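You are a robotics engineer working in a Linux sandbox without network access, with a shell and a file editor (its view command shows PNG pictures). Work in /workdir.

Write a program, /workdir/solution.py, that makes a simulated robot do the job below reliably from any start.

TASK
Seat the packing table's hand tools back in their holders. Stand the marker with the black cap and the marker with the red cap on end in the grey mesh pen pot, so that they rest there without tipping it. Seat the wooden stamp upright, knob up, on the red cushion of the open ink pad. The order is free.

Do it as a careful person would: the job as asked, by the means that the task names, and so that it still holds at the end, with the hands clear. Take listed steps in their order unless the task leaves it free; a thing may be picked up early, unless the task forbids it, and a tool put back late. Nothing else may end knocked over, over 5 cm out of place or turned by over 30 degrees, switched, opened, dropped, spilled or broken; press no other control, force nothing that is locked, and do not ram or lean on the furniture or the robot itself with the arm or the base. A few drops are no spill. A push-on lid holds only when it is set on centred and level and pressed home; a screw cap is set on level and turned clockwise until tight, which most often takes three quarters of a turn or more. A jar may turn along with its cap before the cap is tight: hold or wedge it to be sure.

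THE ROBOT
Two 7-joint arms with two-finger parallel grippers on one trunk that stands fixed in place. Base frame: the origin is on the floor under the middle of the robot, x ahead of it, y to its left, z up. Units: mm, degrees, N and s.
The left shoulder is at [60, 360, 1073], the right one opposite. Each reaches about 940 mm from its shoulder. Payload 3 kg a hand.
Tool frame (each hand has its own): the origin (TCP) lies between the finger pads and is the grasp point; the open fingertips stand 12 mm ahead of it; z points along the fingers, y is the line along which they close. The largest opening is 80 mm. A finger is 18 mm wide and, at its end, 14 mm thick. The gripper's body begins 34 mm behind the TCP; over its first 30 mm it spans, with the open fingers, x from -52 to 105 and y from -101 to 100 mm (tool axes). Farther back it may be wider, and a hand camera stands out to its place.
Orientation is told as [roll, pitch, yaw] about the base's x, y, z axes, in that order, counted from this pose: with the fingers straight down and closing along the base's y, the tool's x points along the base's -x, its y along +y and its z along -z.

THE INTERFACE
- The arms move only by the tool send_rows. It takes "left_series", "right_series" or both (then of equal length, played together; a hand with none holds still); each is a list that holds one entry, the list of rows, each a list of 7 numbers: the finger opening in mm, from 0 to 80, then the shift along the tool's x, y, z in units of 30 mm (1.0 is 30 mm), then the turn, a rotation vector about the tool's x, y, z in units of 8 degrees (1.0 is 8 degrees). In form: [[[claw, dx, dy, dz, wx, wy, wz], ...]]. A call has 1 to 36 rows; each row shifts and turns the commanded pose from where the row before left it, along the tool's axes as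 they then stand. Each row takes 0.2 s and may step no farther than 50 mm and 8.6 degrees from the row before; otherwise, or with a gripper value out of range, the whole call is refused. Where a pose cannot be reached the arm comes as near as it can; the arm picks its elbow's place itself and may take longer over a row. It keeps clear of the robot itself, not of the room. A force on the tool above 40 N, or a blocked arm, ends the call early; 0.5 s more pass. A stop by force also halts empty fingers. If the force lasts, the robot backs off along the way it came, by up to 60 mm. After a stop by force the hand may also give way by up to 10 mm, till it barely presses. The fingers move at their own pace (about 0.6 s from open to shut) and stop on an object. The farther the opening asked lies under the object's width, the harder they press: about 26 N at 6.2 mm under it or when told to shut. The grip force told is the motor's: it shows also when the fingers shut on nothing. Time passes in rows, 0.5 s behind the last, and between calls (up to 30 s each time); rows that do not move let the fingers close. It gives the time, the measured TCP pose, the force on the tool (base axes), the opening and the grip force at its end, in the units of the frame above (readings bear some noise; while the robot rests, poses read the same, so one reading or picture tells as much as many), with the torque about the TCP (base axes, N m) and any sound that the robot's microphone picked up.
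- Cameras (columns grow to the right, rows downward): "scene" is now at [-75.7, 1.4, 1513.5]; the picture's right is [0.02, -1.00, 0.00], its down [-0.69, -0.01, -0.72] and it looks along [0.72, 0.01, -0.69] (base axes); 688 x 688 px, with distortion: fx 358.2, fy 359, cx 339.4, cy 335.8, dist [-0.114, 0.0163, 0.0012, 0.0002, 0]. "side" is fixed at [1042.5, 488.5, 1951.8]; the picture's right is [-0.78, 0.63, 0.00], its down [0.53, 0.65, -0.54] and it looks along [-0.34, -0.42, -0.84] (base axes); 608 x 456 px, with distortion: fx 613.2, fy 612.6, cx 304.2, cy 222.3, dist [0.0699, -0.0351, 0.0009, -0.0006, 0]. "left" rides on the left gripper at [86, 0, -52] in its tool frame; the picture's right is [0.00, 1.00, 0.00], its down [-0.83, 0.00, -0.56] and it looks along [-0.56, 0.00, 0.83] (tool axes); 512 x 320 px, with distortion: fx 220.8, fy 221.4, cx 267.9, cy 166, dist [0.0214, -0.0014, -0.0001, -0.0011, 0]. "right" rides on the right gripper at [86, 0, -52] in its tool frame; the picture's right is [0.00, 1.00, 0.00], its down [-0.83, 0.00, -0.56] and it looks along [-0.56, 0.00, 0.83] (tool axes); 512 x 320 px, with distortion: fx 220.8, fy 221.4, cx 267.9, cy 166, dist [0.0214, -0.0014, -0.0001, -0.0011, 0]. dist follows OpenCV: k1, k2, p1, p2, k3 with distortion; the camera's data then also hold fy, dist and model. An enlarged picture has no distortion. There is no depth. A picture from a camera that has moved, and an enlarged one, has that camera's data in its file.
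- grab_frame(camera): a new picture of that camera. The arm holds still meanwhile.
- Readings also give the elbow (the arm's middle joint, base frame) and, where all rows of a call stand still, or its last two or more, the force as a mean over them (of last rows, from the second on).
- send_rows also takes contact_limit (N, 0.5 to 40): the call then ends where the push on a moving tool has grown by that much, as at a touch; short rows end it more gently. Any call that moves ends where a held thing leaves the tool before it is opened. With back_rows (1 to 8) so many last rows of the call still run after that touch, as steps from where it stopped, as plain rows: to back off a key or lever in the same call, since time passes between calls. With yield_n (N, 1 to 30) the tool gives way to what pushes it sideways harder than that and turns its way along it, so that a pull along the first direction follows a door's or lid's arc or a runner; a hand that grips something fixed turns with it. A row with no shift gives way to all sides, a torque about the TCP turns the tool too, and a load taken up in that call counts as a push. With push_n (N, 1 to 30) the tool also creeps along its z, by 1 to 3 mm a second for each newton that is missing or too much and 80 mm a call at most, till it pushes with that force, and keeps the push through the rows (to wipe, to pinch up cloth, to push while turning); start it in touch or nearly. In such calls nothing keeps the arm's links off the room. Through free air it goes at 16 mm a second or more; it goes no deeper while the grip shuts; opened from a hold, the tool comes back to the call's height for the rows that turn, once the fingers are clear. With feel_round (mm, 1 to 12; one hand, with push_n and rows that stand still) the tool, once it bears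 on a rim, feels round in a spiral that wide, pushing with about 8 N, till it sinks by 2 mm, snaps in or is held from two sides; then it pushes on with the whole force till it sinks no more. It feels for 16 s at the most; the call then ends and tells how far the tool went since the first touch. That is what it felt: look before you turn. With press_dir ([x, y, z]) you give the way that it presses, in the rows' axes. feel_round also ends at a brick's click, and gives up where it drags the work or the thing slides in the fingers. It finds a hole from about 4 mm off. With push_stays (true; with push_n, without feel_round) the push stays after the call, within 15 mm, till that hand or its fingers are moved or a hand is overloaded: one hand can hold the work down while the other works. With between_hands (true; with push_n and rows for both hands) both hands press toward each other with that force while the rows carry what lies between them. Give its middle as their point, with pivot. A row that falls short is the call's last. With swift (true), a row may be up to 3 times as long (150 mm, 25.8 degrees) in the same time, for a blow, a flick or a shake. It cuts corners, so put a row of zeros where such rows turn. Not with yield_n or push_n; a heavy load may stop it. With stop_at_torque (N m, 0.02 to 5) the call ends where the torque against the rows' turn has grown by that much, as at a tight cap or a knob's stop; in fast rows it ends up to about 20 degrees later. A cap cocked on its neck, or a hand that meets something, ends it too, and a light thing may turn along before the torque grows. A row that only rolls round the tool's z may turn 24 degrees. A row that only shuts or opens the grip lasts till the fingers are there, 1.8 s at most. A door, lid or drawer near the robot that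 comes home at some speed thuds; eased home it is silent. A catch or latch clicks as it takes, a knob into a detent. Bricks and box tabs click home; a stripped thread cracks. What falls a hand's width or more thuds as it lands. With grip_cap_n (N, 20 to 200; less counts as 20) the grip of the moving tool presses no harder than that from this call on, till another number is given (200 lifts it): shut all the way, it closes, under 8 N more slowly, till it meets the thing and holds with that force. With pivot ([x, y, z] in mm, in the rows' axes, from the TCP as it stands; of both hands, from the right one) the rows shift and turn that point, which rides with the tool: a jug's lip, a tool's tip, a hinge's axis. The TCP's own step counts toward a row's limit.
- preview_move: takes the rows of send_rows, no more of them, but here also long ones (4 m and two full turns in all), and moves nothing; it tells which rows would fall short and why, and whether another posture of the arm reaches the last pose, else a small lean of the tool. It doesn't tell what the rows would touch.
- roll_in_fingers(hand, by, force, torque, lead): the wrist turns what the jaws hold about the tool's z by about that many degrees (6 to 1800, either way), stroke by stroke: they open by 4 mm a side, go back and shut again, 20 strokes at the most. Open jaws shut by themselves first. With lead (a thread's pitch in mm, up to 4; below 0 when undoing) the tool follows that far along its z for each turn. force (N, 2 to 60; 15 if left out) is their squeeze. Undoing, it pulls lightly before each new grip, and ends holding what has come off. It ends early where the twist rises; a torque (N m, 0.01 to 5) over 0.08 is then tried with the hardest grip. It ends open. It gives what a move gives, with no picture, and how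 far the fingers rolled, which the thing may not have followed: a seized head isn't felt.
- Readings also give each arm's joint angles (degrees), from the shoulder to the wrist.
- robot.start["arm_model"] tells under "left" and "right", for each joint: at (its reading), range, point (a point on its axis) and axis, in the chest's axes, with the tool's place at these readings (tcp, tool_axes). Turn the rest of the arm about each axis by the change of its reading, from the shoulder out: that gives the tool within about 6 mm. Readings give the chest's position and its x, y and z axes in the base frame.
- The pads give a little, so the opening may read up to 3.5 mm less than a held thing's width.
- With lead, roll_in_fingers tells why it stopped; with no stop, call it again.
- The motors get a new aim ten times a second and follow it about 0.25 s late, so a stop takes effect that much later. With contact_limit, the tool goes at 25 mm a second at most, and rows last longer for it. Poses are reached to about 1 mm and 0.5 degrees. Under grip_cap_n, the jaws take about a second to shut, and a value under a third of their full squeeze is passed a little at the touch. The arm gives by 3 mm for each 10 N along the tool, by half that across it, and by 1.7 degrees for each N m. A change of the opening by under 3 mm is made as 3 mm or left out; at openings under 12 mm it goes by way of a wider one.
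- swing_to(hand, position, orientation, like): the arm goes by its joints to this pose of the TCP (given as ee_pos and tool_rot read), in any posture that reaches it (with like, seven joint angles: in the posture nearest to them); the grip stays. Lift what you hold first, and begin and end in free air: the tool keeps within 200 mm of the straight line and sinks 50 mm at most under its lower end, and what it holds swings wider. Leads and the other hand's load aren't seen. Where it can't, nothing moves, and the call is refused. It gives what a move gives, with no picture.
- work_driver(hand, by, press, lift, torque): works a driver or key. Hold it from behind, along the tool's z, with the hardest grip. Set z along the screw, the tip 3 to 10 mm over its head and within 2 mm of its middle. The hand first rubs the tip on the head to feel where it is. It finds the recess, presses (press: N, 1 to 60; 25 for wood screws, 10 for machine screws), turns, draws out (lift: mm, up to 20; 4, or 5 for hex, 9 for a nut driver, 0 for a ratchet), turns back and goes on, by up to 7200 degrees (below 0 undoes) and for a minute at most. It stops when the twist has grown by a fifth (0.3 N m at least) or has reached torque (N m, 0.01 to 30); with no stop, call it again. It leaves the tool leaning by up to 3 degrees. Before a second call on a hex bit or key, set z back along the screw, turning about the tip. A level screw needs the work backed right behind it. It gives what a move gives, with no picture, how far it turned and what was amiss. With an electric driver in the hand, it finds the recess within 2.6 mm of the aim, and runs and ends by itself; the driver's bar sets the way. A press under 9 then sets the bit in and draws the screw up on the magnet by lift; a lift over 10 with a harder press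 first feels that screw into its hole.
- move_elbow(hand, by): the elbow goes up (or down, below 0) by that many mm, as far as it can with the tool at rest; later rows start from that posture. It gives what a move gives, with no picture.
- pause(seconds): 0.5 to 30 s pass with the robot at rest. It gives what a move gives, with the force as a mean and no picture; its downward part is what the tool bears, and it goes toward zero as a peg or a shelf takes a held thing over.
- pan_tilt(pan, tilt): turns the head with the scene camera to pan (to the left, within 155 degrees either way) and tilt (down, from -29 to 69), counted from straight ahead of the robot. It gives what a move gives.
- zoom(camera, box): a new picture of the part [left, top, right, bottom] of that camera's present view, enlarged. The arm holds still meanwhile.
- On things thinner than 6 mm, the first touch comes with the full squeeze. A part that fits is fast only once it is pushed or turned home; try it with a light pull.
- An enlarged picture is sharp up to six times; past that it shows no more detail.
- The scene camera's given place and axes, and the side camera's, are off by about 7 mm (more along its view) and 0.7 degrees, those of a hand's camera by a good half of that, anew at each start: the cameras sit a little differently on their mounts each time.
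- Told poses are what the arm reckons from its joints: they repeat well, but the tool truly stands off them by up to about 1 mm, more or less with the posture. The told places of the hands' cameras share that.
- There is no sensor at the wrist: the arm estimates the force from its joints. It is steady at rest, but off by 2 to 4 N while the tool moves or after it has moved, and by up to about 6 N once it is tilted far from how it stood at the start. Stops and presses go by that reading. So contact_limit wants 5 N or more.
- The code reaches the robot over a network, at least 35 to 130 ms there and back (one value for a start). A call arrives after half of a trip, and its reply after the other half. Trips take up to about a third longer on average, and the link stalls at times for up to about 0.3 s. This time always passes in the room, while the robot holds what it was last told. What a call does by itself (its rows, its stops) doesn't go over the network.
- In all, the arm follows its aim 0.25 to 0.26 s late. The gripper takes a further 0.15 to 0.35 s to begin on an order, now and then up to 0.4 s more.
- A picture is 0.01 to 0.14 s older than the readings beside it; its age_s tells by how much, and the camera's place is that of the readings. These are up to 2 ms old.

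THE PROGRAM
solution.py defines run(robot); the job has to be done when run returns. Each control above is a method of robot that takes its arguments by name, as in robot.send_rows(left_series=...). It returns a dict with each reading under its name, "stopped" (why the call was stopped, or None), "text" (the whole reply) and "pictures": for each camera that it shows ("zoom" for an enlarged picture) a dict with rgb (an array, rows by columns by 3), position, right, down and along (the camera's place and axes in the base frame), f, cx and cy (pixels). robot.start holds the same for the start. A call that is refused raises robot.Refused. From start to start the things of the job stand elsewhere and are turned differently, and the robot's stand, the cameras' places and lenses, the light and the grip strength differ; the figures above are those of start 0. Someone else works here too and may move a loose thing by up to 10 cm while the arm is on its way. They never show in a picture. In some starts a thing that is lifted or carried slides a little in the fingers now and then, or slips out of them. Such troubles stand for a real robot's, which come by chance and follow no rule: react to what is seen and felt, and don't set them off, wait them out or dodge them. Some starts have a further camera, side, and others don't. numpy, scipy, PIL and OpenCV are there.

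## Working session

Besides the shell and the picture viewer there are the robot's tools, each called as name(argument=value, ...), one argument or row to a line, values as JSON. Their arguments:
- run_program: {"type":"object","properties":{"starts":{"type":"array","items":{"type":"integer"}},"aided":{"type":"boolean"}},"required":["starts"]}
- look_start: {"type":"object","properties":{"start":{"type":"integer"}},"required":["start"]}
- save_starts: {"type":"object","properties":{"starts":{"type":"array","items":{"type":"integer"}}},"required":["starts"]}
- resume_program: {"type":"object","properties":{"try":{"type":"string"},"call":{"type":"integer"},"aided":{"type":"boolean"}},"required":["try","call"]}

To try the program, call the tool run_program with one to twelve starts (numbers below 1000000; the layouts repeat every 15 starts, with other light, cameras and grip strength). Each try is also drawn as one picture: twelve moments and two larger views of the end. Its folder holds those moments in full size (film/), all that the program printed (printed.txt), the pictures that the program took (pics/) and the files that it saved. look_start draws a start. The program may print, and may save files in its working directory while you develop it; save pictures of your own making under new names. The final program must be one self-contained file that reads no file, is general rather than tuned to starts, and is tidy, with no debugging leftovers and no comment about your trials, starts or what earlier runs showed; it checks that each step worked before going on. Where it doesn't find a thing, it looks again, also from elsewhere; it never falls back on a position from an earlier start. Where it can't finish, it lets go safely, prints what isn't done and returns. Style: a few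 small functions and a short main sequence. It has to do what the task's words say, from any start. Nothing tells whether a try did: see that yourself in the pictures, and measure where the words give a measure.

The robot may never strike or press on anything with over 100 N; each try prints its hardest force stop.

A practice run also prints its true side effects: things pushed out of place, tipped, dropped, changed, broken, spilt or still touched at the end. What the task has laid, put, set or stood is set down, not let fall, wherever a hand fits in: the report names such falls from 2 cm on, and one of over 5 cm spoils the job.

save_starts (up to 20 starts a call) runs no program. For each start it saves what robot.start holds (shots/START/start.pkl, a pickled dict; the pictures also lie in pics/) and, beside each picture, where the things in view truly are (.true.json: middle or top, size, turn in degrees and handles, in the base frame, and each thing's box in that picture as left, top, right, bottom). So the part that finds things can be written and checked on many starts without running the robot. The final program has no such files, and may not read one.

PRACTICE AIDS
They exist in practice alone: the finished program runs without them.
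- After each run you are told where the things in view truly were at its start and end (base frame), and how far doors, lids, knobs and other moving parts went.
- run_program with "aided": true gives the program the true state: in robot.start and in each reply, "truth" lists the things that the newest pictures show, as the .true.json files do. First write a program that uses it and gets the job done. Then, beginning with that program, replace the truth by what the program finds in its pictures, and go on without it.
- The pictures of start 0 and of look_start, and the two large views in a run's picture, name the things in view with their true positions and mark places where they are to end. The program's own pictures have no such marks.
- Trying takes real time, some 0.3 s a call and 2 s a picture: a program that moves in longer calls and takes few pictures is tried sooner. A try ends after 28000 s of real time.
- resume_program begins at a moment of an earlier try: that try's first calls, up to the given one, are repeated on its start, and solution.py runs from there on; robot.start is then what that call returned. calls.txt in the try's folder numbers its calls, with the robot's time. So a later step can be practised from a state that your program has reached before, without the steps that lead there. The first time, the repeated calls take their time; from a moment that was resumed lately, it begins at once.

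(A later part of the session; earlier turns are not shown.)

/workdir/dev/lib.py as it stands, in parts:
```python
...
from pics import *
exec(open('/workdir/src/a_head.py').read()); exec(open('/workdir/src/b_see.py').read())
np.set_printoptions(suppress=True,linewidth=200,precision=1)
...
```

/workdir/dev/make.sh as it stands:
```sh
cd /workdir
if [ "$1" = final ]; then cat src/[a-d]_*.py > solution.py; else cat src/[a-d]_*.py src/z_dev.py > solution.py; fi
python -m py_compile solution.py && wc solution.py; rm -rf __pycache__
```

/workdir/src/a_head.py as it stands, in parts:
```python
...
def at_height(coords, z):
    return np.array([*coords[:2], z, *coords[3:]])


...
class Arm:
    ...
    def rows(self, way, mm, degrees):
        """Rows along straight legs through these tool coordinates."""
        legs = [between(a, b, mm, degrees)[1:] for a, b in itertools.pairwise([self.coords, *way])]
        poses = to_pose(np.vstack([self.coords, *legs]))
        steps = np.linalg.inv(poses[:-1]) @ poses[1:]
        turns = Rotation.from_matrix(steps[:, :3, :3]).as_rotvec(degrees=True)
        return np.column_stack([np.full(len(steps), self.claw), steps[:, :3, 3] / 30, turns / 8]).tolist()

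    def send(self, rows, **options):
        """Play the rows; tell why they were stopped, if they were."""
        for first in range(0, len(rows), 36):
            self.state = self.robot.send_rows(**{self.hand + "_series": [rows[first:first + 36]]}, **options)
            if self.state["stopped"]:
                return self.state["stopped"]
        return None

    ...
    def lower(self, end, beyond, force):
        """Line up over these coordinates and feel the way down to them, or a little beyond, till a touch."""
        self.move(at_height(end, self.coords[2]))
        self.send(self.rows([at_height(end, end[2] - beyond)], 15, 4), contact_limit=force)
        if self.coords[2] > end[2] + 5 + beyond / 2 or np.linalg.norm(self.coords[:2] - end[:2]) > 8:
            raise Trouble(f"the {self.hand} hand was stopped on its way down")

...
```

```bash
cd /workdir && cat src/b_see.py
```

```text
# ---------------------------------------------------------------- shapes as seen
# A probe is a point on an edge: its place, its surface normal, the edge's direction, the range of
# cosines between normal and line of sight in which it shows, and the way that the colour changes
# from its outer to its inner side (all zero where that depends on the background).

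ANY, LIGHT, DARK = np.zeros(3), np.array([0, 1.0, 0]), np.array([-1.0, 0, 0])
RED, BROWN = np.array([1.0, -1, 0]), np.array([1.0, 1, -1.8])


def probes(points, normals, tangents, window, colour):
    return np.hstack([np.broadcast_to(part, (len(points), np.shape(part)[-1]))
                      for part in (points, normals, tangents, window, colour)])


def outline(profile, colour):
    """Probes on the outline of a turned shape with this profile of (radius, z)."""
    normals = unit(np.gradient(np.array(profile, float), axis=0)[:, ::-1] * [1, -1])
    return np.vstack([probes(ring(*point, 18), ring(*normal, 18), ANY, (-0.174, 0.174), colour)
                      for point, normal in zip(profile, normals)])


def band(radius, z, colour, least=0.2, count=24):
    """Probes round a turned shape; their inner side is the upper one."""
    outward = ring(1, 0, count)
    return probes(ring(radius, z, count), outward, np.cross([0, 0, 1], outward), (least, 1), colour)


def border(corners, normal, colour, step):
    """Probes along a line through these corners; their inner side is on its left."""
    return np.vstack([probes(np.linspace(a, b, int(np.linalg.norm(b - a) / step) + 3)[1:-1], normal, unit(b - a), (0.05, 1), colour)
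                      for a, b in itertools.pairwise(corners)])


def face(pose, x, y, colour, step):
    """Probes round a rectangle of these half sizes that faces along the pose's z."""
    return border(apply(pose, stack([x, x, -x, -x, x], [-y, y, y, -y, -y], 0)), pose[:3, 2], colour, step)


def marker_probes(cap):
    return np.vstack([outline(stack(8.3, np.linspace(-55, 13, 7)), ANY), outline(stack(9.3, np.linspace(23, 62, 5)), cap),
                      band(8.3, -60, LIGHT), band(8.3, 18, -LIGHT), band(8, -MARKER_HALF, ANY, -1, 8), band(7, MARKER_HALF, ANY, -1, 8)])


def stamp_probes(colour):
    (x, y), z = BLOCK, (BLOCK_TOP - 5.5) / 2
    block = shift(z=BLOCK_TOP - z)
    handle = [(7.6, 27), (6.4, 33), (6.2, 39), (7.2, 45), (9.4, 51), (12.5, 57), (14.3, 63), (14.2, 69), (11.6, 74)]
    return np.vstack([outline(handle, colour), band(10.5, STAMP_TOP, ANY, -1, 7), face(block @ shift(z=z), x, y, colour, 14)]
                     + [face(block @ turn(z=a) @ shift(x) @ turn(y=90), z, y, colour, 14) for a in (0, 180)]
                     + [face(block @ turn(z=a) @ shift(y=y) @ turn(-90), x, z, colour, 14) for a in (0, 180)])


FINGER = stack([-9, -9, 9, 9, 9], [42, 48, 48, 48, 41], [-6, -6, -6, 9, 9])
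PROBES = {
    "fingers": np.vstack([border(pad, (1, 0, 0), DARK, 1) for pad in (FINGER, FINGER[::-1] * [1, -1, 1])]),
    "red marker": marker_probes(RED),
    "black marker": marker_probes(DARK),
    "stamp": np.vstack([stamp_probes(BROWN), stamp_probes(ANY)]),
    "pot": np.vstack([outline(stack(39.5, np.linspace(10, 90, 10)), ANY), band(POT_RADIUS, 0, ANY, 0, 48),
                      band(POT_RADIUS, POT_RIM, ANY, -1, 36), band(POT_RADIUS, POT_RIM - 4, ANY, -1, 36), band(41, 8, ANY, -1, 24)]),
    "pad": np.vstack([face(shift(z=CUSHION_TOP), *np.add(CUSHION, 1.5), RED, 4), face(shift(0, 72, 6), 55, 36, ANY, 12)]),
    "carton": face(shift(z=CARTON[2] / 2) @ turn(y=-90), CARTON[2] / 2, CARTON[1] / 2, BROWN, 10),
}
PAINT = {       # colours at heights along a thing's z
    "red marker": [((-45, -20, 5), LIGHT), ((30, 55), RED)],
    "black marker": [((-45, -20, 5), LIGHT), ((30, 55), DARK / 2)],
    "stamp": [((12, KNOB), BROWN + LIGHT / 2)],
    "pad": [((CUSHION_TOP,), RED)],
}
RESTS = {       # the ways in which a thing can rest
    "red marker": shift(z=MARKER_RADIUS) @ turn(y=90),
    "black marker": shift(z=MARKER_RADIUS) @ turn(y=90),
    "stamp": np.array([np.eye(4), shift(z=BLOCK[1]) @ turn(91), shift(z=34) @ turn(y=108)]),
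}


# ---------------------------------------------------------------- fitting shapes to pictures

def project(picture, points):
    """The pixels at which the picture shows these points."""
    seen = (points - picture["position"]) @ np.transpose([picture["right"], picture["down"], picture["along"]])
    flat = seen[..., :2] / np.maximum(seen[..., 2:], 1)
    k1, k2 = picture.get("dist", (0, 0))[:2]
    r2 = np.minimum((flat ** 2).sum(-1, keepdims=True), 3)
    return flat * (1 + k1 * r2 + k2 * r2 ** 2) * picture["f"] + [picture["cx"], picture["cy"]]


def sample(image, pixels, outside=cv2.BORDER_CONSTANT):
    """The image's values at these pixels."""
    rows = np.resize(pixels.astype(np.float32), (len(pixels) // 1000 + 1, 1000, 2))
    return cv2.remap(image, rows, None, cv2.INTER_LINEAR, None, outside).reshape(-1, image.shape[2])[:len(pixels)]


def slopes(picture, blur):
    """The steps in each colour's logarithm across and down the picture, at this blur in pixels."""
    smooth = cv2.GaussianBlur(picture["log"], (0, 0), blur)
    return [cv2.Sobel(smooth, -1, *way, scale=np.hypot(blur, 0.7) / 3.2) for way in ((1, 0), (0, 1))]


def match(picture, steps, model, poses):
    """How well the picture's edges agree with the probes at each pose: 1 at best, 0 by chance."""
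    points, normals, tangents, windows, colours = np.split(model, [3, 6, 9, 11], 1)
    places, turned = apply(poses, points), np.swapaxes(poses[:, :3, :3], 1, 2)
    sights = picture["position"] - places
    facing = dot(normals @ turned, sights) / np.sqrt(dot(sights, sights))
    which, probe = shown = np.nonzero((facing >= windows[:, 0]) & (facing <= windows[:, 1]))
    outward = np.cross((tangents @ turned)[shown], sights[shown]) + (normals * ~tangents.any(1)[:, None] @ turned)[shown]
    x, y = unit(outward @ np.transpose([picture["right"], picture["down"]])).T[..., None]
    pixels = project(picture, places[shown])
    right, down = (sample(step, pixels) for step in steps)
    across, along, colour = right * x + down * y, right * y - down * x, colours[probe]
    signed = colours.any(1)[probe]
    across = np.where(signed, -dot(across, colour), np.sqrt(dot(across, across) / 2))
    along = np.where(signed, dot(along, colour), np.sqrt(dot(along, along) / 2))
    agree = np.where(signed, across, across - along) / np.sqrt(across ** 2 + np.where(signed, 6, 1) * along ** 2 + 0.02)
    return np.bincount(which, agree, len(poses)) / np.maximum(np.bincount(which, None, len(poses)), 1)


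def scale(picture, pose):
    """Pixels to the mm at this pose."""
    return picture["f"] / np.linalg.norm(pose[:3, 3] - picture["position"])


def colours_at(picture, image, poses, z):
    """The image's mean value at these heights along each pose's z."""
    spots = (project(picture, poses[:, :3, 3] + height * poses[:, :3, 2]) for height in z)
    return np.mean([sample(image, pixels, cv2.BORDER_REPLICATE) for pixels in spots], 0)


def coloured(picture, name, poses):
    """Near 1 at the poses where the stamp shows wood, or a marker its own dark cap on a light barrel; else near 0."""
    if name == "stamp":
        redness = colours_at(picture, picture["log"], poses, range(14, 70, 10)) @ RED
        return expit(30 * (redness - 0.1)) * expit(30 * (0.55 - redness))
    cap = colours_at(picture, picture["log"], poses, range(26, 60, 8)) - colours_at(picture, picture["log"], poses, range(-50, 12, 10))
    return expit(-10 * (cap @ LIGHT + 0.25)) * expit((20 if name == "red marker" else -20) * (cap @ RED - 0.2))


def fit(picture, name, guesses, spread, about=None, pull=0.0):
    """The best match of the thing near these guesses, and its pose.

    A guess may shift and turn by the spread, about itself or in the frame about, at a cost of pull for each mm or degree.
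    """
    random = np.random.default_rng(0)
    guesses = np.reshape(guesses, (-1, 4, 4))
    starts = np.resize(guesses, (max(len(guesses), 2000), 4, 4))
    frames = shift(*starts[:, :3, 3].T) if about is None else np.broadcast_to(about, starts.shape)
    starts = np.linalg.inv(frames) @ starts
    moves, brood = random.uniform(-1, 1, (len(starts), 6)) * spread, 1
    moves[:len(guesses)] = 0
    for blur, keep in zip((3.5, 3.5, 3, 2.5, 2, 1.5, 1, 1, 0.8, 0.8), (80, 50, 30, 16, 8, 4, 2, 1, 1, 1)):
        steps = slopes(picture, max(blur * min(scale(picture, guesses[0]), 1.4), 0.8))
        poses = frames @ shift(*moves.T[:3]) @ turn(*moves.T[3:]) @ starts
        scores = np.concatenate([match(picture, steps, PROBES[name], batch) for batch in batches(poses, 300)])
        if name in HOLDER and about is None:
            scores *= coloured(picture, name, poses)
        scores -= pull * np.linalg.norm(moves, axis=1)
        fittest = scores.reshape(-1, brood).argmax(1) + np.arange(0, len(scores), brood)
        brood = 200 // keep + 10
        parents = np.repeat(fittest[np.argsort(-scores[fittest])[:keep]], brood)
        jitter = random.normal(0, 1.5 * blur, (len(parents), 6)) * (np.arange(len(parents)) % brood / brood)[:, None]
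        frames, starts, moves = frames[parents], starts[parents], np.clip(moves[parents] + jitter, np.negative(spread), spread)
    return scores.max(), poses[scores.argmax()]


def resting(name, world, near):
    """Random poses in which the thing might rest on the table, on the pad or in the pot: near that pose, or anywhere."""
    random = np.random.default_rng(0)
    if near is not None:
        origin, low, high, count = shift(*near[:2, 3], TABLE), (-115, -115), (115, 115), 40000
    elif name == "carton":
        origin, low, high, count = shift(z=TABLE), (700, -520), (1050, -140), 5000
    else:
        origin, low, high, count = world["carton"], (-320, -260), (0, 760), 200000
    x, y, yaw = random.uniform((*low, 0), (*high, 360 * (name not in ("carton", "pot"))), (count, 3)).T
    poses = origin @ shift(x, y) @ turn(z=yaw) @ np.resize(RESTS.get(name, np.eye(4)), (count, 4, 4))
    if name in HOLDER and "pad" in world:
        over_pad = (abs(apply(np.linalg.inv(world["pad"]), poses[:, :3, 3])[:, :2]) < PAD).all(1)
        poses[over_pad, 2, 3] += CUSHION_TOP
    if name in MARKERS and "pot" in world:
        foot, top = random.uniform(-29, 29, (2, 2, 20000))
        lean = np.degrees(np.arctan((top - foot) / (POT_RIM - POT_FLOOR)))
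        inside = shift(*foot, POT_FLOOR) @ turn(-lean[1], lean[0]) @ shift(z=MARKER_HALF) @ turn(np.resize((0, 180), 20000))
        poses = np.vstack([poses, world["pot"] @ inside[np.maximum(np.hypot(*foot), np.hypot(*top)) < 30]])
    return poses


def locate(picture, name, world, near=None):
    """The best match of the thing at rest, near that pose or anywhere, and its pose."""
    poses = resting(name, world, near)
    size = int(70 * scale(picture, poses[0])) + 1
    contrast = picture["log"] - cv2.blur(picture["log"], (size, size))
    hints = sum((colours_at(picture, contrast, poses, z) @ paint for z, paint in PAINT.get(name, ())), np.zeros(len(poses)))
    hints[abs(project(picture, poses[:, :3, 3]) / picture["rgb"].shape[1::-1] - 0.5).max(1) > 0.5] = -np.inf
    guesses = poses[np.argsort(-hints, kind="stable")[:5000 if near is None else 2500]]
    if near is not None:
        x, y, yaw = grid(range(-15, 16, 5), range(-15, 16, 5), (0,) if name in ("carton", "pot") else (-8, 0, 8)).T
        guesses = np.vstack([shift(x, y) @ spun(near, yaw), guesses])
    return fit(picture, name, guesses, (14, 14, 0, 0, 0, {"carton": 2, "pot": 0}.get(name, 20)))


# ---------------------------------------------------------------- cameras

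def corrected(picture, fix):
    """The picture with its camera shifted and turned by this fix, in its own axes."""
    axes = np.array([picture["right"], picture["down"], picture["along"]])
    right, down, along = turn(*fix[3:])[:3, :3].T @ axes
    return dict(picture, position=picture["position"] + fix[:3] @ axes, right=right, down=down, along=along)


class Eyes:
    """The cameras, each corrected for the way it sits on its mount."""

    def __init__(self, robot):
        self.robot, self.fixes = robot, {camera: np.zeros(6) for camera in ("scene", *SIDE)}

    def develop(self, camera, picture):
        return corrected(dict(picture, camera=camera, log=np.log(picture["rgb"].astype(np.float32) + 12)), self.fixes[camera])

    def frame(self, camera):
        return self.develop(camera, self.robot.grab_frame(camera=camera)["pictures"][camera])

    def zoom(self, frame, point, radius):
        """An enlarged picture of what lies within the radius of this point."""
        size, half = np.array(frame["rgb"].shape[1::-1]), radius * scale(frame, shift(*point))
        middle = np.clip(project(frame, np.asarray(point)), 0, size)
        box = np.clip([middle - half, middle + half], 0, size).ravel().tolist()
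        return self.develop(frame["camera"], self.robot.zoom(camera=frame["camera"], box=box)["pictures"]["zoom"])

    def calibrate(self, frame, seen, true, error):
        """Correct the frame's camera, to which these true points seem to be at the seen ones, give or take the error."""
        def misfit(fix):
            pixels = project(corrected(frame, fix), true) - project(frame, seen)
            return np.append(pixels / scale(frame, shift(*seen[0])) / error, fix / [7, 7, 7, 0.7, 0.7, 0.7])
        self.fixes[frame["camera"]] += least_squares(misfit, np.zeros(6), loss="soft_l1").x


def calibrate_hand(eyes, arm):
    """Correct a hand's camera by where it shows the open fingers."""
    frame, corners = eyes.frame(arm.hand), np.vstack([FINGER, FINGER * [1, -1, 1]])
    score, seen = fit(frame, "fingers", arm.pose, (16, 16, 16, 0, 0, 0), arm.pose)
    if score > SURE:
        eyes.calibrate(frame, apply(seen, corners), apply(arm.pose, corners), 0.3)


def calibrate_head(eyes, arms, world):
    """Correct the head's camera by where the hands' cameras show, from near by, the things that it found."""
    seen, true = [], []
    for hand, arm in arms.items():
        for name, pose in without(world, "carton").items():
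            if pose[1, 3] * SIDE[hand] > 0:
                arm.send(arm.rows([[pose[0, 3] - 150, pose[1, 3], TRAVEL, 0, 0, 0]], 40, 7))
                score, found = fit(eyes.frame(hand), name, pose, (50, 50, 0, 0, 0, 4))
                if score > SURE:
                    seen.append(pose[:3, 3])
                    true.append(found[:3, 3])
        arm.park()
    if seen:
        eyes.calibrate(eyes.frame("scene"), np.array(seen), np.array(true), 2)


def sightings(eyes, view, name, world, last):
    """Matches of the thing in enlarged pictures: where it last was, then where the camera's overview suggests."""
    frame, overview = view
    for near in (last, None):
        if near is None:
            near = locate(overview, name, world)[1]
        yield locate(eyes.zoom(frame, middle_of(name, near), 300 if name == "carton" else 130), name, world, near)


def survey(eyes, before, cameras=("scene", *SIDE)):
    """Find all things anew, each with one camera after another till it shows clearly."""
    @functools.cache
    def view(camera):
        frame = eyes.frame(camera)
        return frame, eyes.zoom(frame, (720, -100, TABLE), 560)

    world = {}
    for name in THINGS:
        best = (FAINT, None)
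        for sighting in (s for camera in cameras for s in sightings(eyes, view(camera), name, world, before.get(name))):
            best = max(best, sighting, key=lambda s: s[0])
            if best[0] > (FAINT if name == "carton" else SURE):
                break
        if best[1] is not None:
            world[name] = best[1]
        elif name == "carton":
            break
    return world


def look(eyes, arm, name, world, tool, tolerance):
    """Refresh the thing's pose from the hand's camera, and return the tool's pose moved along with its axis."""
    picture, expected = eyes.frame(arm.hand), world[name]
    score, seen = locate(picture, name, world, expected)
    if name == "stamp" and slant(seen) > 20:        # it may have fallen onto something
        score, seen = fit(picture, name, seen, np.full(6, 20), pull=0.003)
    if score < FAINT:
        raise Trouble(f"the {name} is not where it was")
    world[name] = seen
    moved = shift(*seen[:3, 3]) @ swing(expected[:3, 2], seen[:3, 2]) @ shift(*-expected[:3, 3]) @ tool
    if distance(moved, tool) > tolerance or seen[:3, 2] @ expected[:3, 2] < np.cos(np.radians(tolerance)):
        raise Trouble(f"the {name} has been moved")
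    return moved


def check_holder(eyes, name, world):
    """Make sure that the head's camera does not show the holder elsewhere."""
    score, seen = locate(eyes.zoom(eyes.frame("scene"), middle_of(name, world[name]), 160), name, world, world[name])
    if score > SURE and distance(seen, world[name]) > 15:
        world[name] = seen
        raise Trouble(f"the {name} has been moved")


def in_hand(eyes, arm, name, held):
    """The held thing's pose in the tool's frame; it may have slid and swung between the fingers."""
    pivot = held[:3, 3] - held[:3, 2] * (held[:3, 3] @ held[:3, 2])
    about = arm.pose @ shift(*pivot) @ turn(y=np.degrees(np.arctan2(held[0, 2], held[2, 2])))
    spread = (4, 2, 6, 5, 30, 10) if name == "stamp" else (3, 2, 20, 4, 45, 0)
    picture = eyes.frame(arm.hand)
    picture["log"][:5] = picture["log"][5]          # the camera's housing shows in the top rows
    return np.linalg.inv(arm.pose) @ fit(picture, name, arm.pose @ held, spread, about, 0.003)[1]
```

```bash
cd /workdir && cat src/c_plan.py
```

```text
# ---------------------------------------------------------------- room and reach

def parts(name):
    """A thing's bulk as a list of (points in its own frame, radius round them)."""
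    if name in MARKERS:
        return [(grid([0], [0], np.linspace(z - 20, z + 20, 4)), MARKER_RADIUS + 1) for z in (-40, 0, 40)]
    if name == "stamp":
        return [(grid([-BLOCK[0], 0, BLOCK[0]], [-BLOCK[1], BLOCK[1]], [2, BLOCK_TOP]), 2),
                (grid([0], [0], [BLOCK_TOP + 10, KNOB]), KNOB_RADIUS + 2)]
    if name == "pot":
        return [(grid([0], [0], [POT_RIM - POT_RADIUS - 7]), POT_RADIUS + 7)]
    if name == "pad":
        return [(grid([-PAD[0], PAD[0]], [-PAD[1], 3 * PAD[1]], [10]), 2)]
    return [(grid([0, CARTON[0]], [-CARTON[1] / 2, CARTON[1] / 2], [CARTON[2]]), 5),
            (grid([0, 400], [0, 1200], [8]), 0), (grid([45, 400], [0, 1200], [70]), 0)]     # the tray and its cups


def body_points(name):
    return np.vstack([(points[:, None] + ring(radius, 0, 4)).reshape(-1, 3) for points, radius in parts(name)])


def opening(name):
    return 38.0 if name in MARKERS else 52.0


def hand_points(name):
    """Points on the hand that is opened for this thing, on its camera and wherever its wrist may be."""
    inner, across = opening(name) / 2, np.linspace(-103, 103, 9)
    return np.vstack([grid([-9, 9], [-inner - 14, -inner, inner, inner + 14], [12, -4]),
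                      grid([-11, 11], [-inner - 24, inner + 24], [-20]), grid([-20, 0, 20], across, [-34]),
                      grid([-28, 28], across, [-70, -110]), grid([-52], [-17, 17], [-45, -82]),
                      grid([55, 80, 105], [-15, 15], [-43, -75]), grid([-37, 37], [-90, -45, 45], [-115]), ring(140, -172, 28)])


def gaps(points, world):
    """For each part of the things, taken as solid down to the table: how far the points lie beside it and above it."""
    for name, pose in world.items():
        for corners, radius in parts(name):
            corners = apply(pose, corners)
            middle, size, angle = cv2.minAreaRect(corners[:, :2].astype(np.float32))
            x, y = (np.maximum(abs(points @ axis - axis[:2] @ middle) - side / 2, 0) for axis, side in zip(turn(z=-angle)[:2, :3], size))
            yield name, np.sqrt(x * x + y * y) - radius, points[..., 2] - corners[:, 2].max() - radius


def crowding(poses, points, world):
    """A cost for how near the points come to the things at each pose; infinite at a touch, unless it only nudges a marker."""
    costs = []
    for batch in batches(poses, 200):
        placed, room = apply(batch, points), np.full(len(batch), 60.0)
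        for name, beside, above in gaps(placed, world):
            gap = np.maximum(beside, 2 * above).min(-1)
            room = np.minimum(room, np.maximum(gap, 3.1 + gap / 10) if name in MARKERS else gap)
        costs.append(np.where((room > 2) & (placed[..., 2].min(-1) > TABLE - 1), 25 / np.maximum(room, 2), np.inf))
    return np.concatenate(costs)


def strain(hand, tools):
    """A cost for the arm's stretch, the wrist's bend and twist and the tool's tilt; infinite out of reach."""
    coords, along = to_coords(hand, tools), tools[..., :3, 2]
    back = shoulder(hand) - tools[..., :3, 3] + 207 * along
    inward = unit(back - dot(back, along)[..., None] * along)
    reach = 88 * inward - back                                          # from the shoulder to the wrist
    stretch, ahead = np.linalg.norm(reach, axis=-1), unit(reach)
    fold = np.arccos(np.minimum((stretch ** 2 + 47624) / (785.6 * stretch), 1))[..., None] + 0.21
    forearm = ahead * np.cos(fold) - unit([0, 0, 1] - ahead * ahead[..., 2:]) * np.sin(fold)
    bend = np.degrees(np.arcsin(np.clip(dot(forearm, inward), -1, 1)))
    twist = abs(coords[..., 5] - easy_yaw(hand, tools))
    tilt = np.linalg.norm(coords[..., 3:5], axis=-1)
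    excess = np.maximum(stack(stretch - 660, bend - 10, twist - 125), 0) @ [1 / 25, 1 / 4, 1 / 15]
    return np.where((stretch < 708) & (bend < 21) & (twist < 160) & (tilt < 62), excess + (tilt / 45) ** 4 / 2, np.inf)


def effort(hands, name, tools, others):
    """For each of the hands, the cost of being at these poses."""
    costs = np.array([strain(hand, tools) for hand in hands])
    possible = np.isfinite(costs).any(0)
    costs[:, possible] += crowding(tools[possible], hand_points(name), others)
    return costs


def route(hand, start, end, points, others):
    """A low way from above the start to above the end, round tall things if it can, that keeps these points clear."""
    line, swerves = between(start, end, 25, 5), np.array([0, -40, 40, -80, 80, -120, 120, -160])
    ways, index = np.tile(line, (len(swerves), 1, 1)), np.arange(len(line))
    ways[..., 0] += np.outer(swerves, np.sin(np.pi * index / index[-1]))
    ways[:, 1:-1, 2] = TABLE
    placed = apply(to_pose(ways), points)
    lifts = [np.where(beside < np.minimum(2 + 8 * index, 25)[:, None], 20 - above, 0) for _, beside, above in gaps(placed, others)]
    needed = ways[..., 2] + np.max([TABLE + 25 - placed[..., 2], *lifts], (0, -1))
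    ways[..., 2] = (needed[:, None] - 20 * np.maximum(abs(index - index[:, None]) - 1, 0)).max(-1)
    overhang = np.maximum(others["carton"][0, 3] - 190 - ways[..., 0], 0)
    costs = (ways[..., 2] + overhang ** 2 / 60 + 10 * np.minimum(strain(hand, to_pose(ways)), 99)).sum(1) + abs(swerves) * 1.5
    return ways[costs.argmin()]


# ---------------------------------------------------------------- planning

def in_holder(name, world):
    if name not in world or HOLDER[name] not in world:
        return False
    pose = np.linalg.inv(world[HOLDER[name]]) @ world[name]
    if name == "stamp":
        corners = apply(pose, grid([-BLOCK[0], BLOCK[0]], [-BLOCK[1], BLOCK[1]], [0]))
        return slant(pose) < 12 and (abs(corners[:, :2]) < CUSHION).all()
    return slant(pose) < 45 and distance(pose, np.eye(4)) < POT_RADIUS


def grips(name):
    """Tool poses in the thing's own frame, with the camera facing its free end, and a cost for a poor hold or view of it."""
    if name == "stamp":
        side, lean = grid(range(0, 360, 15), (0, 15, 30, 45, 50, 90)).T
        return shift(z=KNOB) @ turn(z=side) @ turn(y=-lean) @ FINGERS_DOWN @ shift(z=-1), 0 * lean
    flip, spot, lean = np.vstack([grid((0, 180), (49, 56), (45, 50, 55)), grid((0, 180), (-49, -25, 0, 25, 49), (70, 90))]).T
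    fingertips = 12 * np.sin(np.radians(lean)) + 9 * np.cos(np.radians(lean))
    poses = turn(flip) @ shift(MARKER_RADIUS - fingertips - 1, 0, spot) @ turn(y=-lean) @ FINGERS_DOWN
    return poses, 1.5 * (spot > 50) + np.where(flip, 0.7, 2.5) * ((lean - 45) / 10) ** 2


def seats(name, others):
    """The poses in which the thing sits in its holder, and the cost of each."""
    if name == "stamp":
        askew, flip = grid((0, -6, 6, -12, 12), (0, 180)).T
        return others["pad"] @ shift(z=CUSHION_TOP) @ turn(z=askew + flip), (askew / 10) ** 2
    slot, lean, spin, flip = grid(range(0, 360, 30), (0, 10, 18), range(0, 360, 15), (0, 180)).T
    poses = (shift(*others["pot"][:3, 3]) @ turn(z=slot) @ shift(16, 0, POT_FLOOR) @ turn(y=-lean)
             @ shift(z=MARKER_HALF) @ turn(z=spin) @ turn(flip))
    mates = {mate: others[mate] for mate in MARKERS if in_holder(mate, others)}
    far_side = 1 - np.cos(np.radians(slot))         # the first marker leaves the near side to the second
    return poses, lean / 6 + (crowding(poses, body_points(name), mates) / 3 if mates else far_side)


def spots(name, others):
    """Free poses on the table in which the thing can wait between two moves, and the cost of each."""
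    rests = np.reshape(RESTS[name], (-1, 4, 4))
    x, y, spin, rest = grid(range(-210, -50, 36), range(-240, 241, 40), range(0, 360, 30), range(len(rests))).T
    poses = shift(others["carton"][0, 3] + x, y, TABLE) @ turn(z=spin) @ rests[rest.astype(int)]
    costs = crowding(shift(z=2) @ poses, body_points(name), others)
    return poses[costs < 1.2], (costs + abs(x + 140) / 100 + 2 * (rest > 0))[costs < 1.2]


def transfers(name, world, failed):
    """Ways to move the thing in one grip, to its holder or to a spot on the way there, best first.

    Each is (hand, tool coordinates at the pick and at the place, whether it ends in the holder).
    """
    others, (holds, hold_costs) = without(world, name), grips(name)
    (goals, goal_costs), (stops, stop_costs) = seats(name, others), spots(name, others)
    skews = np.array([[0], [30], [-30]])                                # the closing fingers turn a marker into line
    picks, places = spun(world[name] @ holds, skews), np.vstack([goals, stops]) @ holds[:, None]
    taking = effort(SIDE, name, picks, others) + abs(skews) / 6         # by hand, skew and grip
    taking += sum(4 * (abs(picks - pick) < [0.2, 0.2, 0.2, 15]).all((2, 3)) for pick in failed)
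    picks = picks[taking.argmin(1), np.arange(len(holds))]
    placing = effort(SIDE, name, places, others)                        # by hand, grip and target
    placing[..., :len(goals)] += hold_costs[:, None]
    onward = np.append(goal_costs, np.full(len(stops), np.inf))
    for _ in range(3):
        regrip = (placing + (placing + onward).min(2, keepdims=True)).min((0, 1))
        onward[len(goals):] = RELAY + stop_costs + regrip[len(goals):]
    starts, ends = (np.array([to_coords(hand, tools) for hand, tools in zip(SIDE, both)]) for both in (picks, [places] * 2))
    travel = abs(ends - starts[:, :, None]) @ [0.001, 0.001, 0, 0, 0, 0.003]
    costs = taking.min(1)[..., None] + travel + placing + onward
    for index in np.argsort(costs, None)[:np.isfinite(costs).sum()]:
        hand, hold, target = np.unravel_index(index, costs.shape)
        yield list(SIDE)[hand], starts[hand, hold], ends[hand, hold, target], target < len(goals)


def plan(arms, name, world, failed):
    """The best transfer of the thing that an arm can follow."""
    tried = []
    for hand, pick, place, final in transfers(name, world, failed):
        trial = np.append(pick, place)
        if not any((abs(trial - other) < 12).all() for other in tried):
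            if arms[hand].reaches([at_height(pick, TRAVEL), pick, at_height(place, place[2] + 120), place]):
                return arms[hand], pick, place, final
            tried.append(trial)
        if len(tried) == 30:
            break
    return None


def next_step(arms, world, failed):
    """The next thing to move and its plan: a marker beside the pad, else the stamp, else the marker nearer to the pot."""
    def urgency(name):
        to_pad, to_pot = (distance(world[name], world.get(holder, np.eye(4))) for holder in ("pad", "pot"))
        return (len(failed[name]) // 3, *((170, 0) if name == "stamp" else (min(to_pad, 171), to_pot)))

    todo = [name for name, holder in HOLDER.items() if name in world and holder in world and not in_holder(name, world)]
    return next(((name, *step) for name in sorted(todo, key=urgency) if (step := plan(arms, name, world, failed[name]))), None)
```

```bash
cd /workdir && cat src/d_steps.py && cat src/z_dev.py
```

```text
# ---------------------------------------------------------------- handling

def take(eyes, arm, name, world, pick):
    """Look at the thing from ever closer and grip it; return its pose in the tool's frame."""
    arm.claw, tool = opening(name), to_pose(pick)
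    hover = np.append(middle_of(name, world[name]) - 140 * tool[:3, 2], pick[3:])
    hover[2] = route(arm.hand, pick, hover, hand_points(name), world)[:, 2].max()
    arm.move(at_height(hover, TRAVEL), hover)
    for height, tolerance in ((40, 30), (0, 15)):
        tool = look(eyes, arm, name, world, tool, tolerance)
        if np.isinf(crowding(tool[None], hand_points(name), without(world, name))):
            raise Trouble(f"there is no room for the hand at the {name}")
        arm.lower(to_coords(arm.hand, shift(z=height) @ tool), 0, 8)
    held = np.linalg.inv(arm.pose) @ world[name]
    arm.grip(0)
    if not arm.holding:
        raise Trouble(f"the fingers missed the {name}")
    return swing(held[:3, 2], held[:3, 2] * [1, 0, 1]) @ held if name in MARKERS else held


def choose_place(arm, name, others, held, near, final):
    """The best tool coordinates, like the near ones, that bring the held thing to a seat or to a free spot."""
    targets, costs = (seats if final else spots)(name, others)
    places = targets @ np.linalg.inv(held)
    coords = to_coords(arm.hand, places)
    costs = costs + effort([arm.hand], name, shift(z=3) @ places, others)[0] + abs(coords - near) @ [0.02, 0.02, 0, 0.03, 0.03, 0.03]
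    if not np.isfinite(costs).any():
        raise Trouble(f"there is no place for the {name} as it is held")
    return coords[costs.argmin()]


def carry(arm, name, others, held, end):
    """Take the held thing to above these tool coordinates."""
    arm.move(*route(arm.hand, arm.coords, end, np.vstack([hand_points(name), apply(held, body_points(name))]), others))
    if not arm.holding:
        raise Trouble(f"the {name} slipped out")


def deliver(eyes, arm, name, others, held, place, final):
    """Carry the held thing over, check how it is held and where its holder is, and set it down."""
    place = choose_place(arm, name, others, held, place, final)
    carry(arm, name, others, held, place)
    if final or name == "stamp":
        held[:] = in_hand(eyes, arm, name, held)
        place = choose_place(arm, name, others, held, place, final)
        carry(arm, name, others, held, place)
    if final:
        check_holder(eyes, HOLDER[name], others)
    arm.lower(place, 15, 6)


def put(eyes, arm, name, world, held, place, final):
    """Set the held thing down at its place, or else on a free spot, and let go."""
    others = without(world, name)
    for to_holder in (final, final, final, False, False):
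        try:
            deliver(eyes, arm, name, others, held, place, to_holder)
            break
        except Trouble as trouble:
            arm.grip(0)
            if not arm.holding:
                raise Trouble(f"the {name} slipped out") from trouble
            print(f"Setting the {name} down anew: {trouble}")
    else:
        arm.send(arm.rows([at_height(arm.coords, TABLE)], 15, 4), contact_limit=6)
    world.update(others, **{name: arm.pose @ held})
    arm.grip(opening(name))


def transfer(eyes, world, failed, name, arm, pick, place, final):
    """Take the thing and put it down; a grip that failed is noted. The arm ends parked."""
    try:
        put(eyes, arm, name, world, take(eyes, arm, name, world, pick), place, final)
    except Trouble as trouble:
        print(f"Looking again: {trouble}")
        failed[name].append(to_pose(pick))
    arm.park()


def examine(eyes, arms, before):
    """Survey the table; if a thing is missing, once more with the hands' cameras elsewhere."""
    world = survey(eyes, before)
    if len(world) < len(THINGS):
        for arm in arms.values():
            arm.park(250)
        world = {**survey(eyes, {**before, **world}), **world}
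        for arm in arms.values():
            arm.park()
    return world


def run(robot):
    arms, eyes, failed = {hand: Arm(robot, hand) for hand in SIDE}, Eyes(robot), {name: [] for name in HOLDER}
    robot.pan_tilt(pan=-5, tilt=43)
    for arm in arms.values():
        arm.park()
        calibrate_hand(eyes, arm)
    world = survey(eyes, {}, ["scene"])
    calibrate_head(eyes, arms, world)
    world = examine(eyes, arms, world)
    for _ in range(16):
        step = next_step(arms, world, failed)
        if not step:
            break
        transfer(eyes, world, failed, *step)
        world = examine(eyes, arms, world)
    undone = [f"the {name} is not seen in the {holder}" for name, holder in HOLDER.items() if not in_holder(name, world)]
    print("Not done: " + "; ".join(undone) if undone else "Done: both markers stand in the pot and the stamp sits on the pad.")


# ---------------------------------------------------------------- DEV ONLY
import pickle, time, builtins
np.set_printoptions(suppress=True, linewidth=200, precision=0)
REC, DEV = [], {"truth": [], "t0": time.time()}
LOGF = open("log.txt", "w")
def LOG(*a):
    builtins.print(*a, file=LOGF, flush=True)
def print(*a):
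    LOG("PRINT", *a); builtins.print(*a)

class Spy:
    def __init__(self, robot): self._r = robot
    def __getattr__(self, k):
        f = getattr(self._r, k)
        if k in ("start", "Refused"): return f
        def g(**kw):
            r = f(**kw)
            DEV["last"] = r
            if r.get("truth"): DEV["truth"] = r["truth"]
            if k == "preview_move" and "fall short" in r["text"]: LOG("  preview", r["text"][:200].replace("\n", " "))
            if k in ("send_rows", "swing_to"):
                h = kw.get("hand") or ("left" if "left_series" in kw else "right")
                LOG("  ", k, h, len(kw.get(h + "_series", [[]])[0]), kw.get("contact_limit", ""), "t", r["time_s"], r[h + "_ee_pos"], r[h + "_tool_rot"], "w", r[h + "_gripper_width"],
                    np.array(r[h + "_joint angles"]), (r["stopped"] or "")[:90], r.get("sound") or "")
            return r
        return g

_develop = Eyes.develop
def develop(self, camera, picture):
    p = _develop(self, camera, picture)
    q = {k: v for k, v in p.items() if k != "log"}; q["rgb"] = cv2.imencode(".jpg", p["rgb"], [1, 97, cv2.IMWRITE_JPEG_SAMPLING_FACTOR, cv2.IMWRITE_JPEG_SAMPLING_FACTOR_444])[1]
    p["id"] = len(REC); REC.append(dict(picture=q, camera=camera, truth=DEV["last"].get("truth", []), fits=[], time=DEV["last"].get("time_s")))
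    return p
Eyes.develop = develop

_fit = fit
def fit(picture, name, guesses, spread, about=None, pull=0.0):
    score, pose = _fit(picture, name, guesses, spread, about, pull)
    r = REC[picture["id"]]; r["fits"].append(dict(name=name, score=score, pose=pose, guess=np.reshape(guesses, (-1, 4, 4))[0], about=about))
    key = {"pot": "pen pot", "pad": "ink pad", "stamp": "inspection stamp", "red marker": "marker pen", "black marker": "marker pen"}.get(name)
    ts = [np.array(t.get("top", t.get("centre"))) for t in r["truth"] if t["name"] == key and ("top" if name == "pad" else "centre") in t]
    mid = middle_of(name, pose) + ([0, 0, 14] if name == "pad" else 0)
    err = min((mid - t for t in ts), key=np.linalg.norm) if ts else ""
    LOG(f"    fit #{picture['id']} {picture['camera']} f={picture['f']:.0f} {name}{' HELD' if about is not None else ''} {score:.2f}", mid, f"slant {slant(pose):.0f}", "err", err)
    return score, pose

_transfer = transfer
def transfer(eyes, world, failed, name, arm, grip, place, final):
    print("STEP", name, arm.hand, "final" if final else "relay", grip, place)
    _transfer(eyes, world, failed, name, arm, grip, place, final)
_survey = survey
def survey(eyes, *a):
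    w = _survey(eyes, *a); LOG("SURVEY", {k: (middle_of(k, v).round().tolist(), round(slant(v))) for k, v in w.items()}, "real", round(time.time() - DEV["t0"]))
    return w
_run = run
def run(robot):
    try:
        _run(Spy(robot))
    finally:
        pickle.dump(REC, open("rec.pkl", "wb"))
```

```bash
cd /workdir && cp -r src dev/old/src_011 && python - <<'E'
import re
p='src/a_head.py'
s=open(p).read()
old='''        self.send(self.rows([at_height(end, end[2] - beyond)], 15, 4), contact_limit=force)
'''
new='''        stopped = self.send(self.rows([at_height(end, end[2] + 4 * (beyond > 0))], 15, 4), contact_limit=force)
        if beyond and not stopped:
            self.send(self.rows([at_height(end, end[2] - beyond)], 2, 4), contact_limit=force)
'''
assert old in s
s=s.replace(old,new)
open(p,'w').write(s)
E
sh dev/make.sh; ls; ls runs 2>/dev/null | head -50
```

```text
  903  5743 44929 solution.py
dev
pics
runs
shots
solution.py
src
start0
002_start0
003_start0
004_start0
005_start0
006_start0
007_start1
007_start2
007_start3
007_start4
007_start5
007_start6
007_start7
007_start8
008_start0
009_start0
009_start3
010_start1
010_start2
010_start4
010_start5
010_start6
010_start7
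011_start10
011_start11
011_start12
011_start13
011_start2
011_start7
011_start8
011_start9
```

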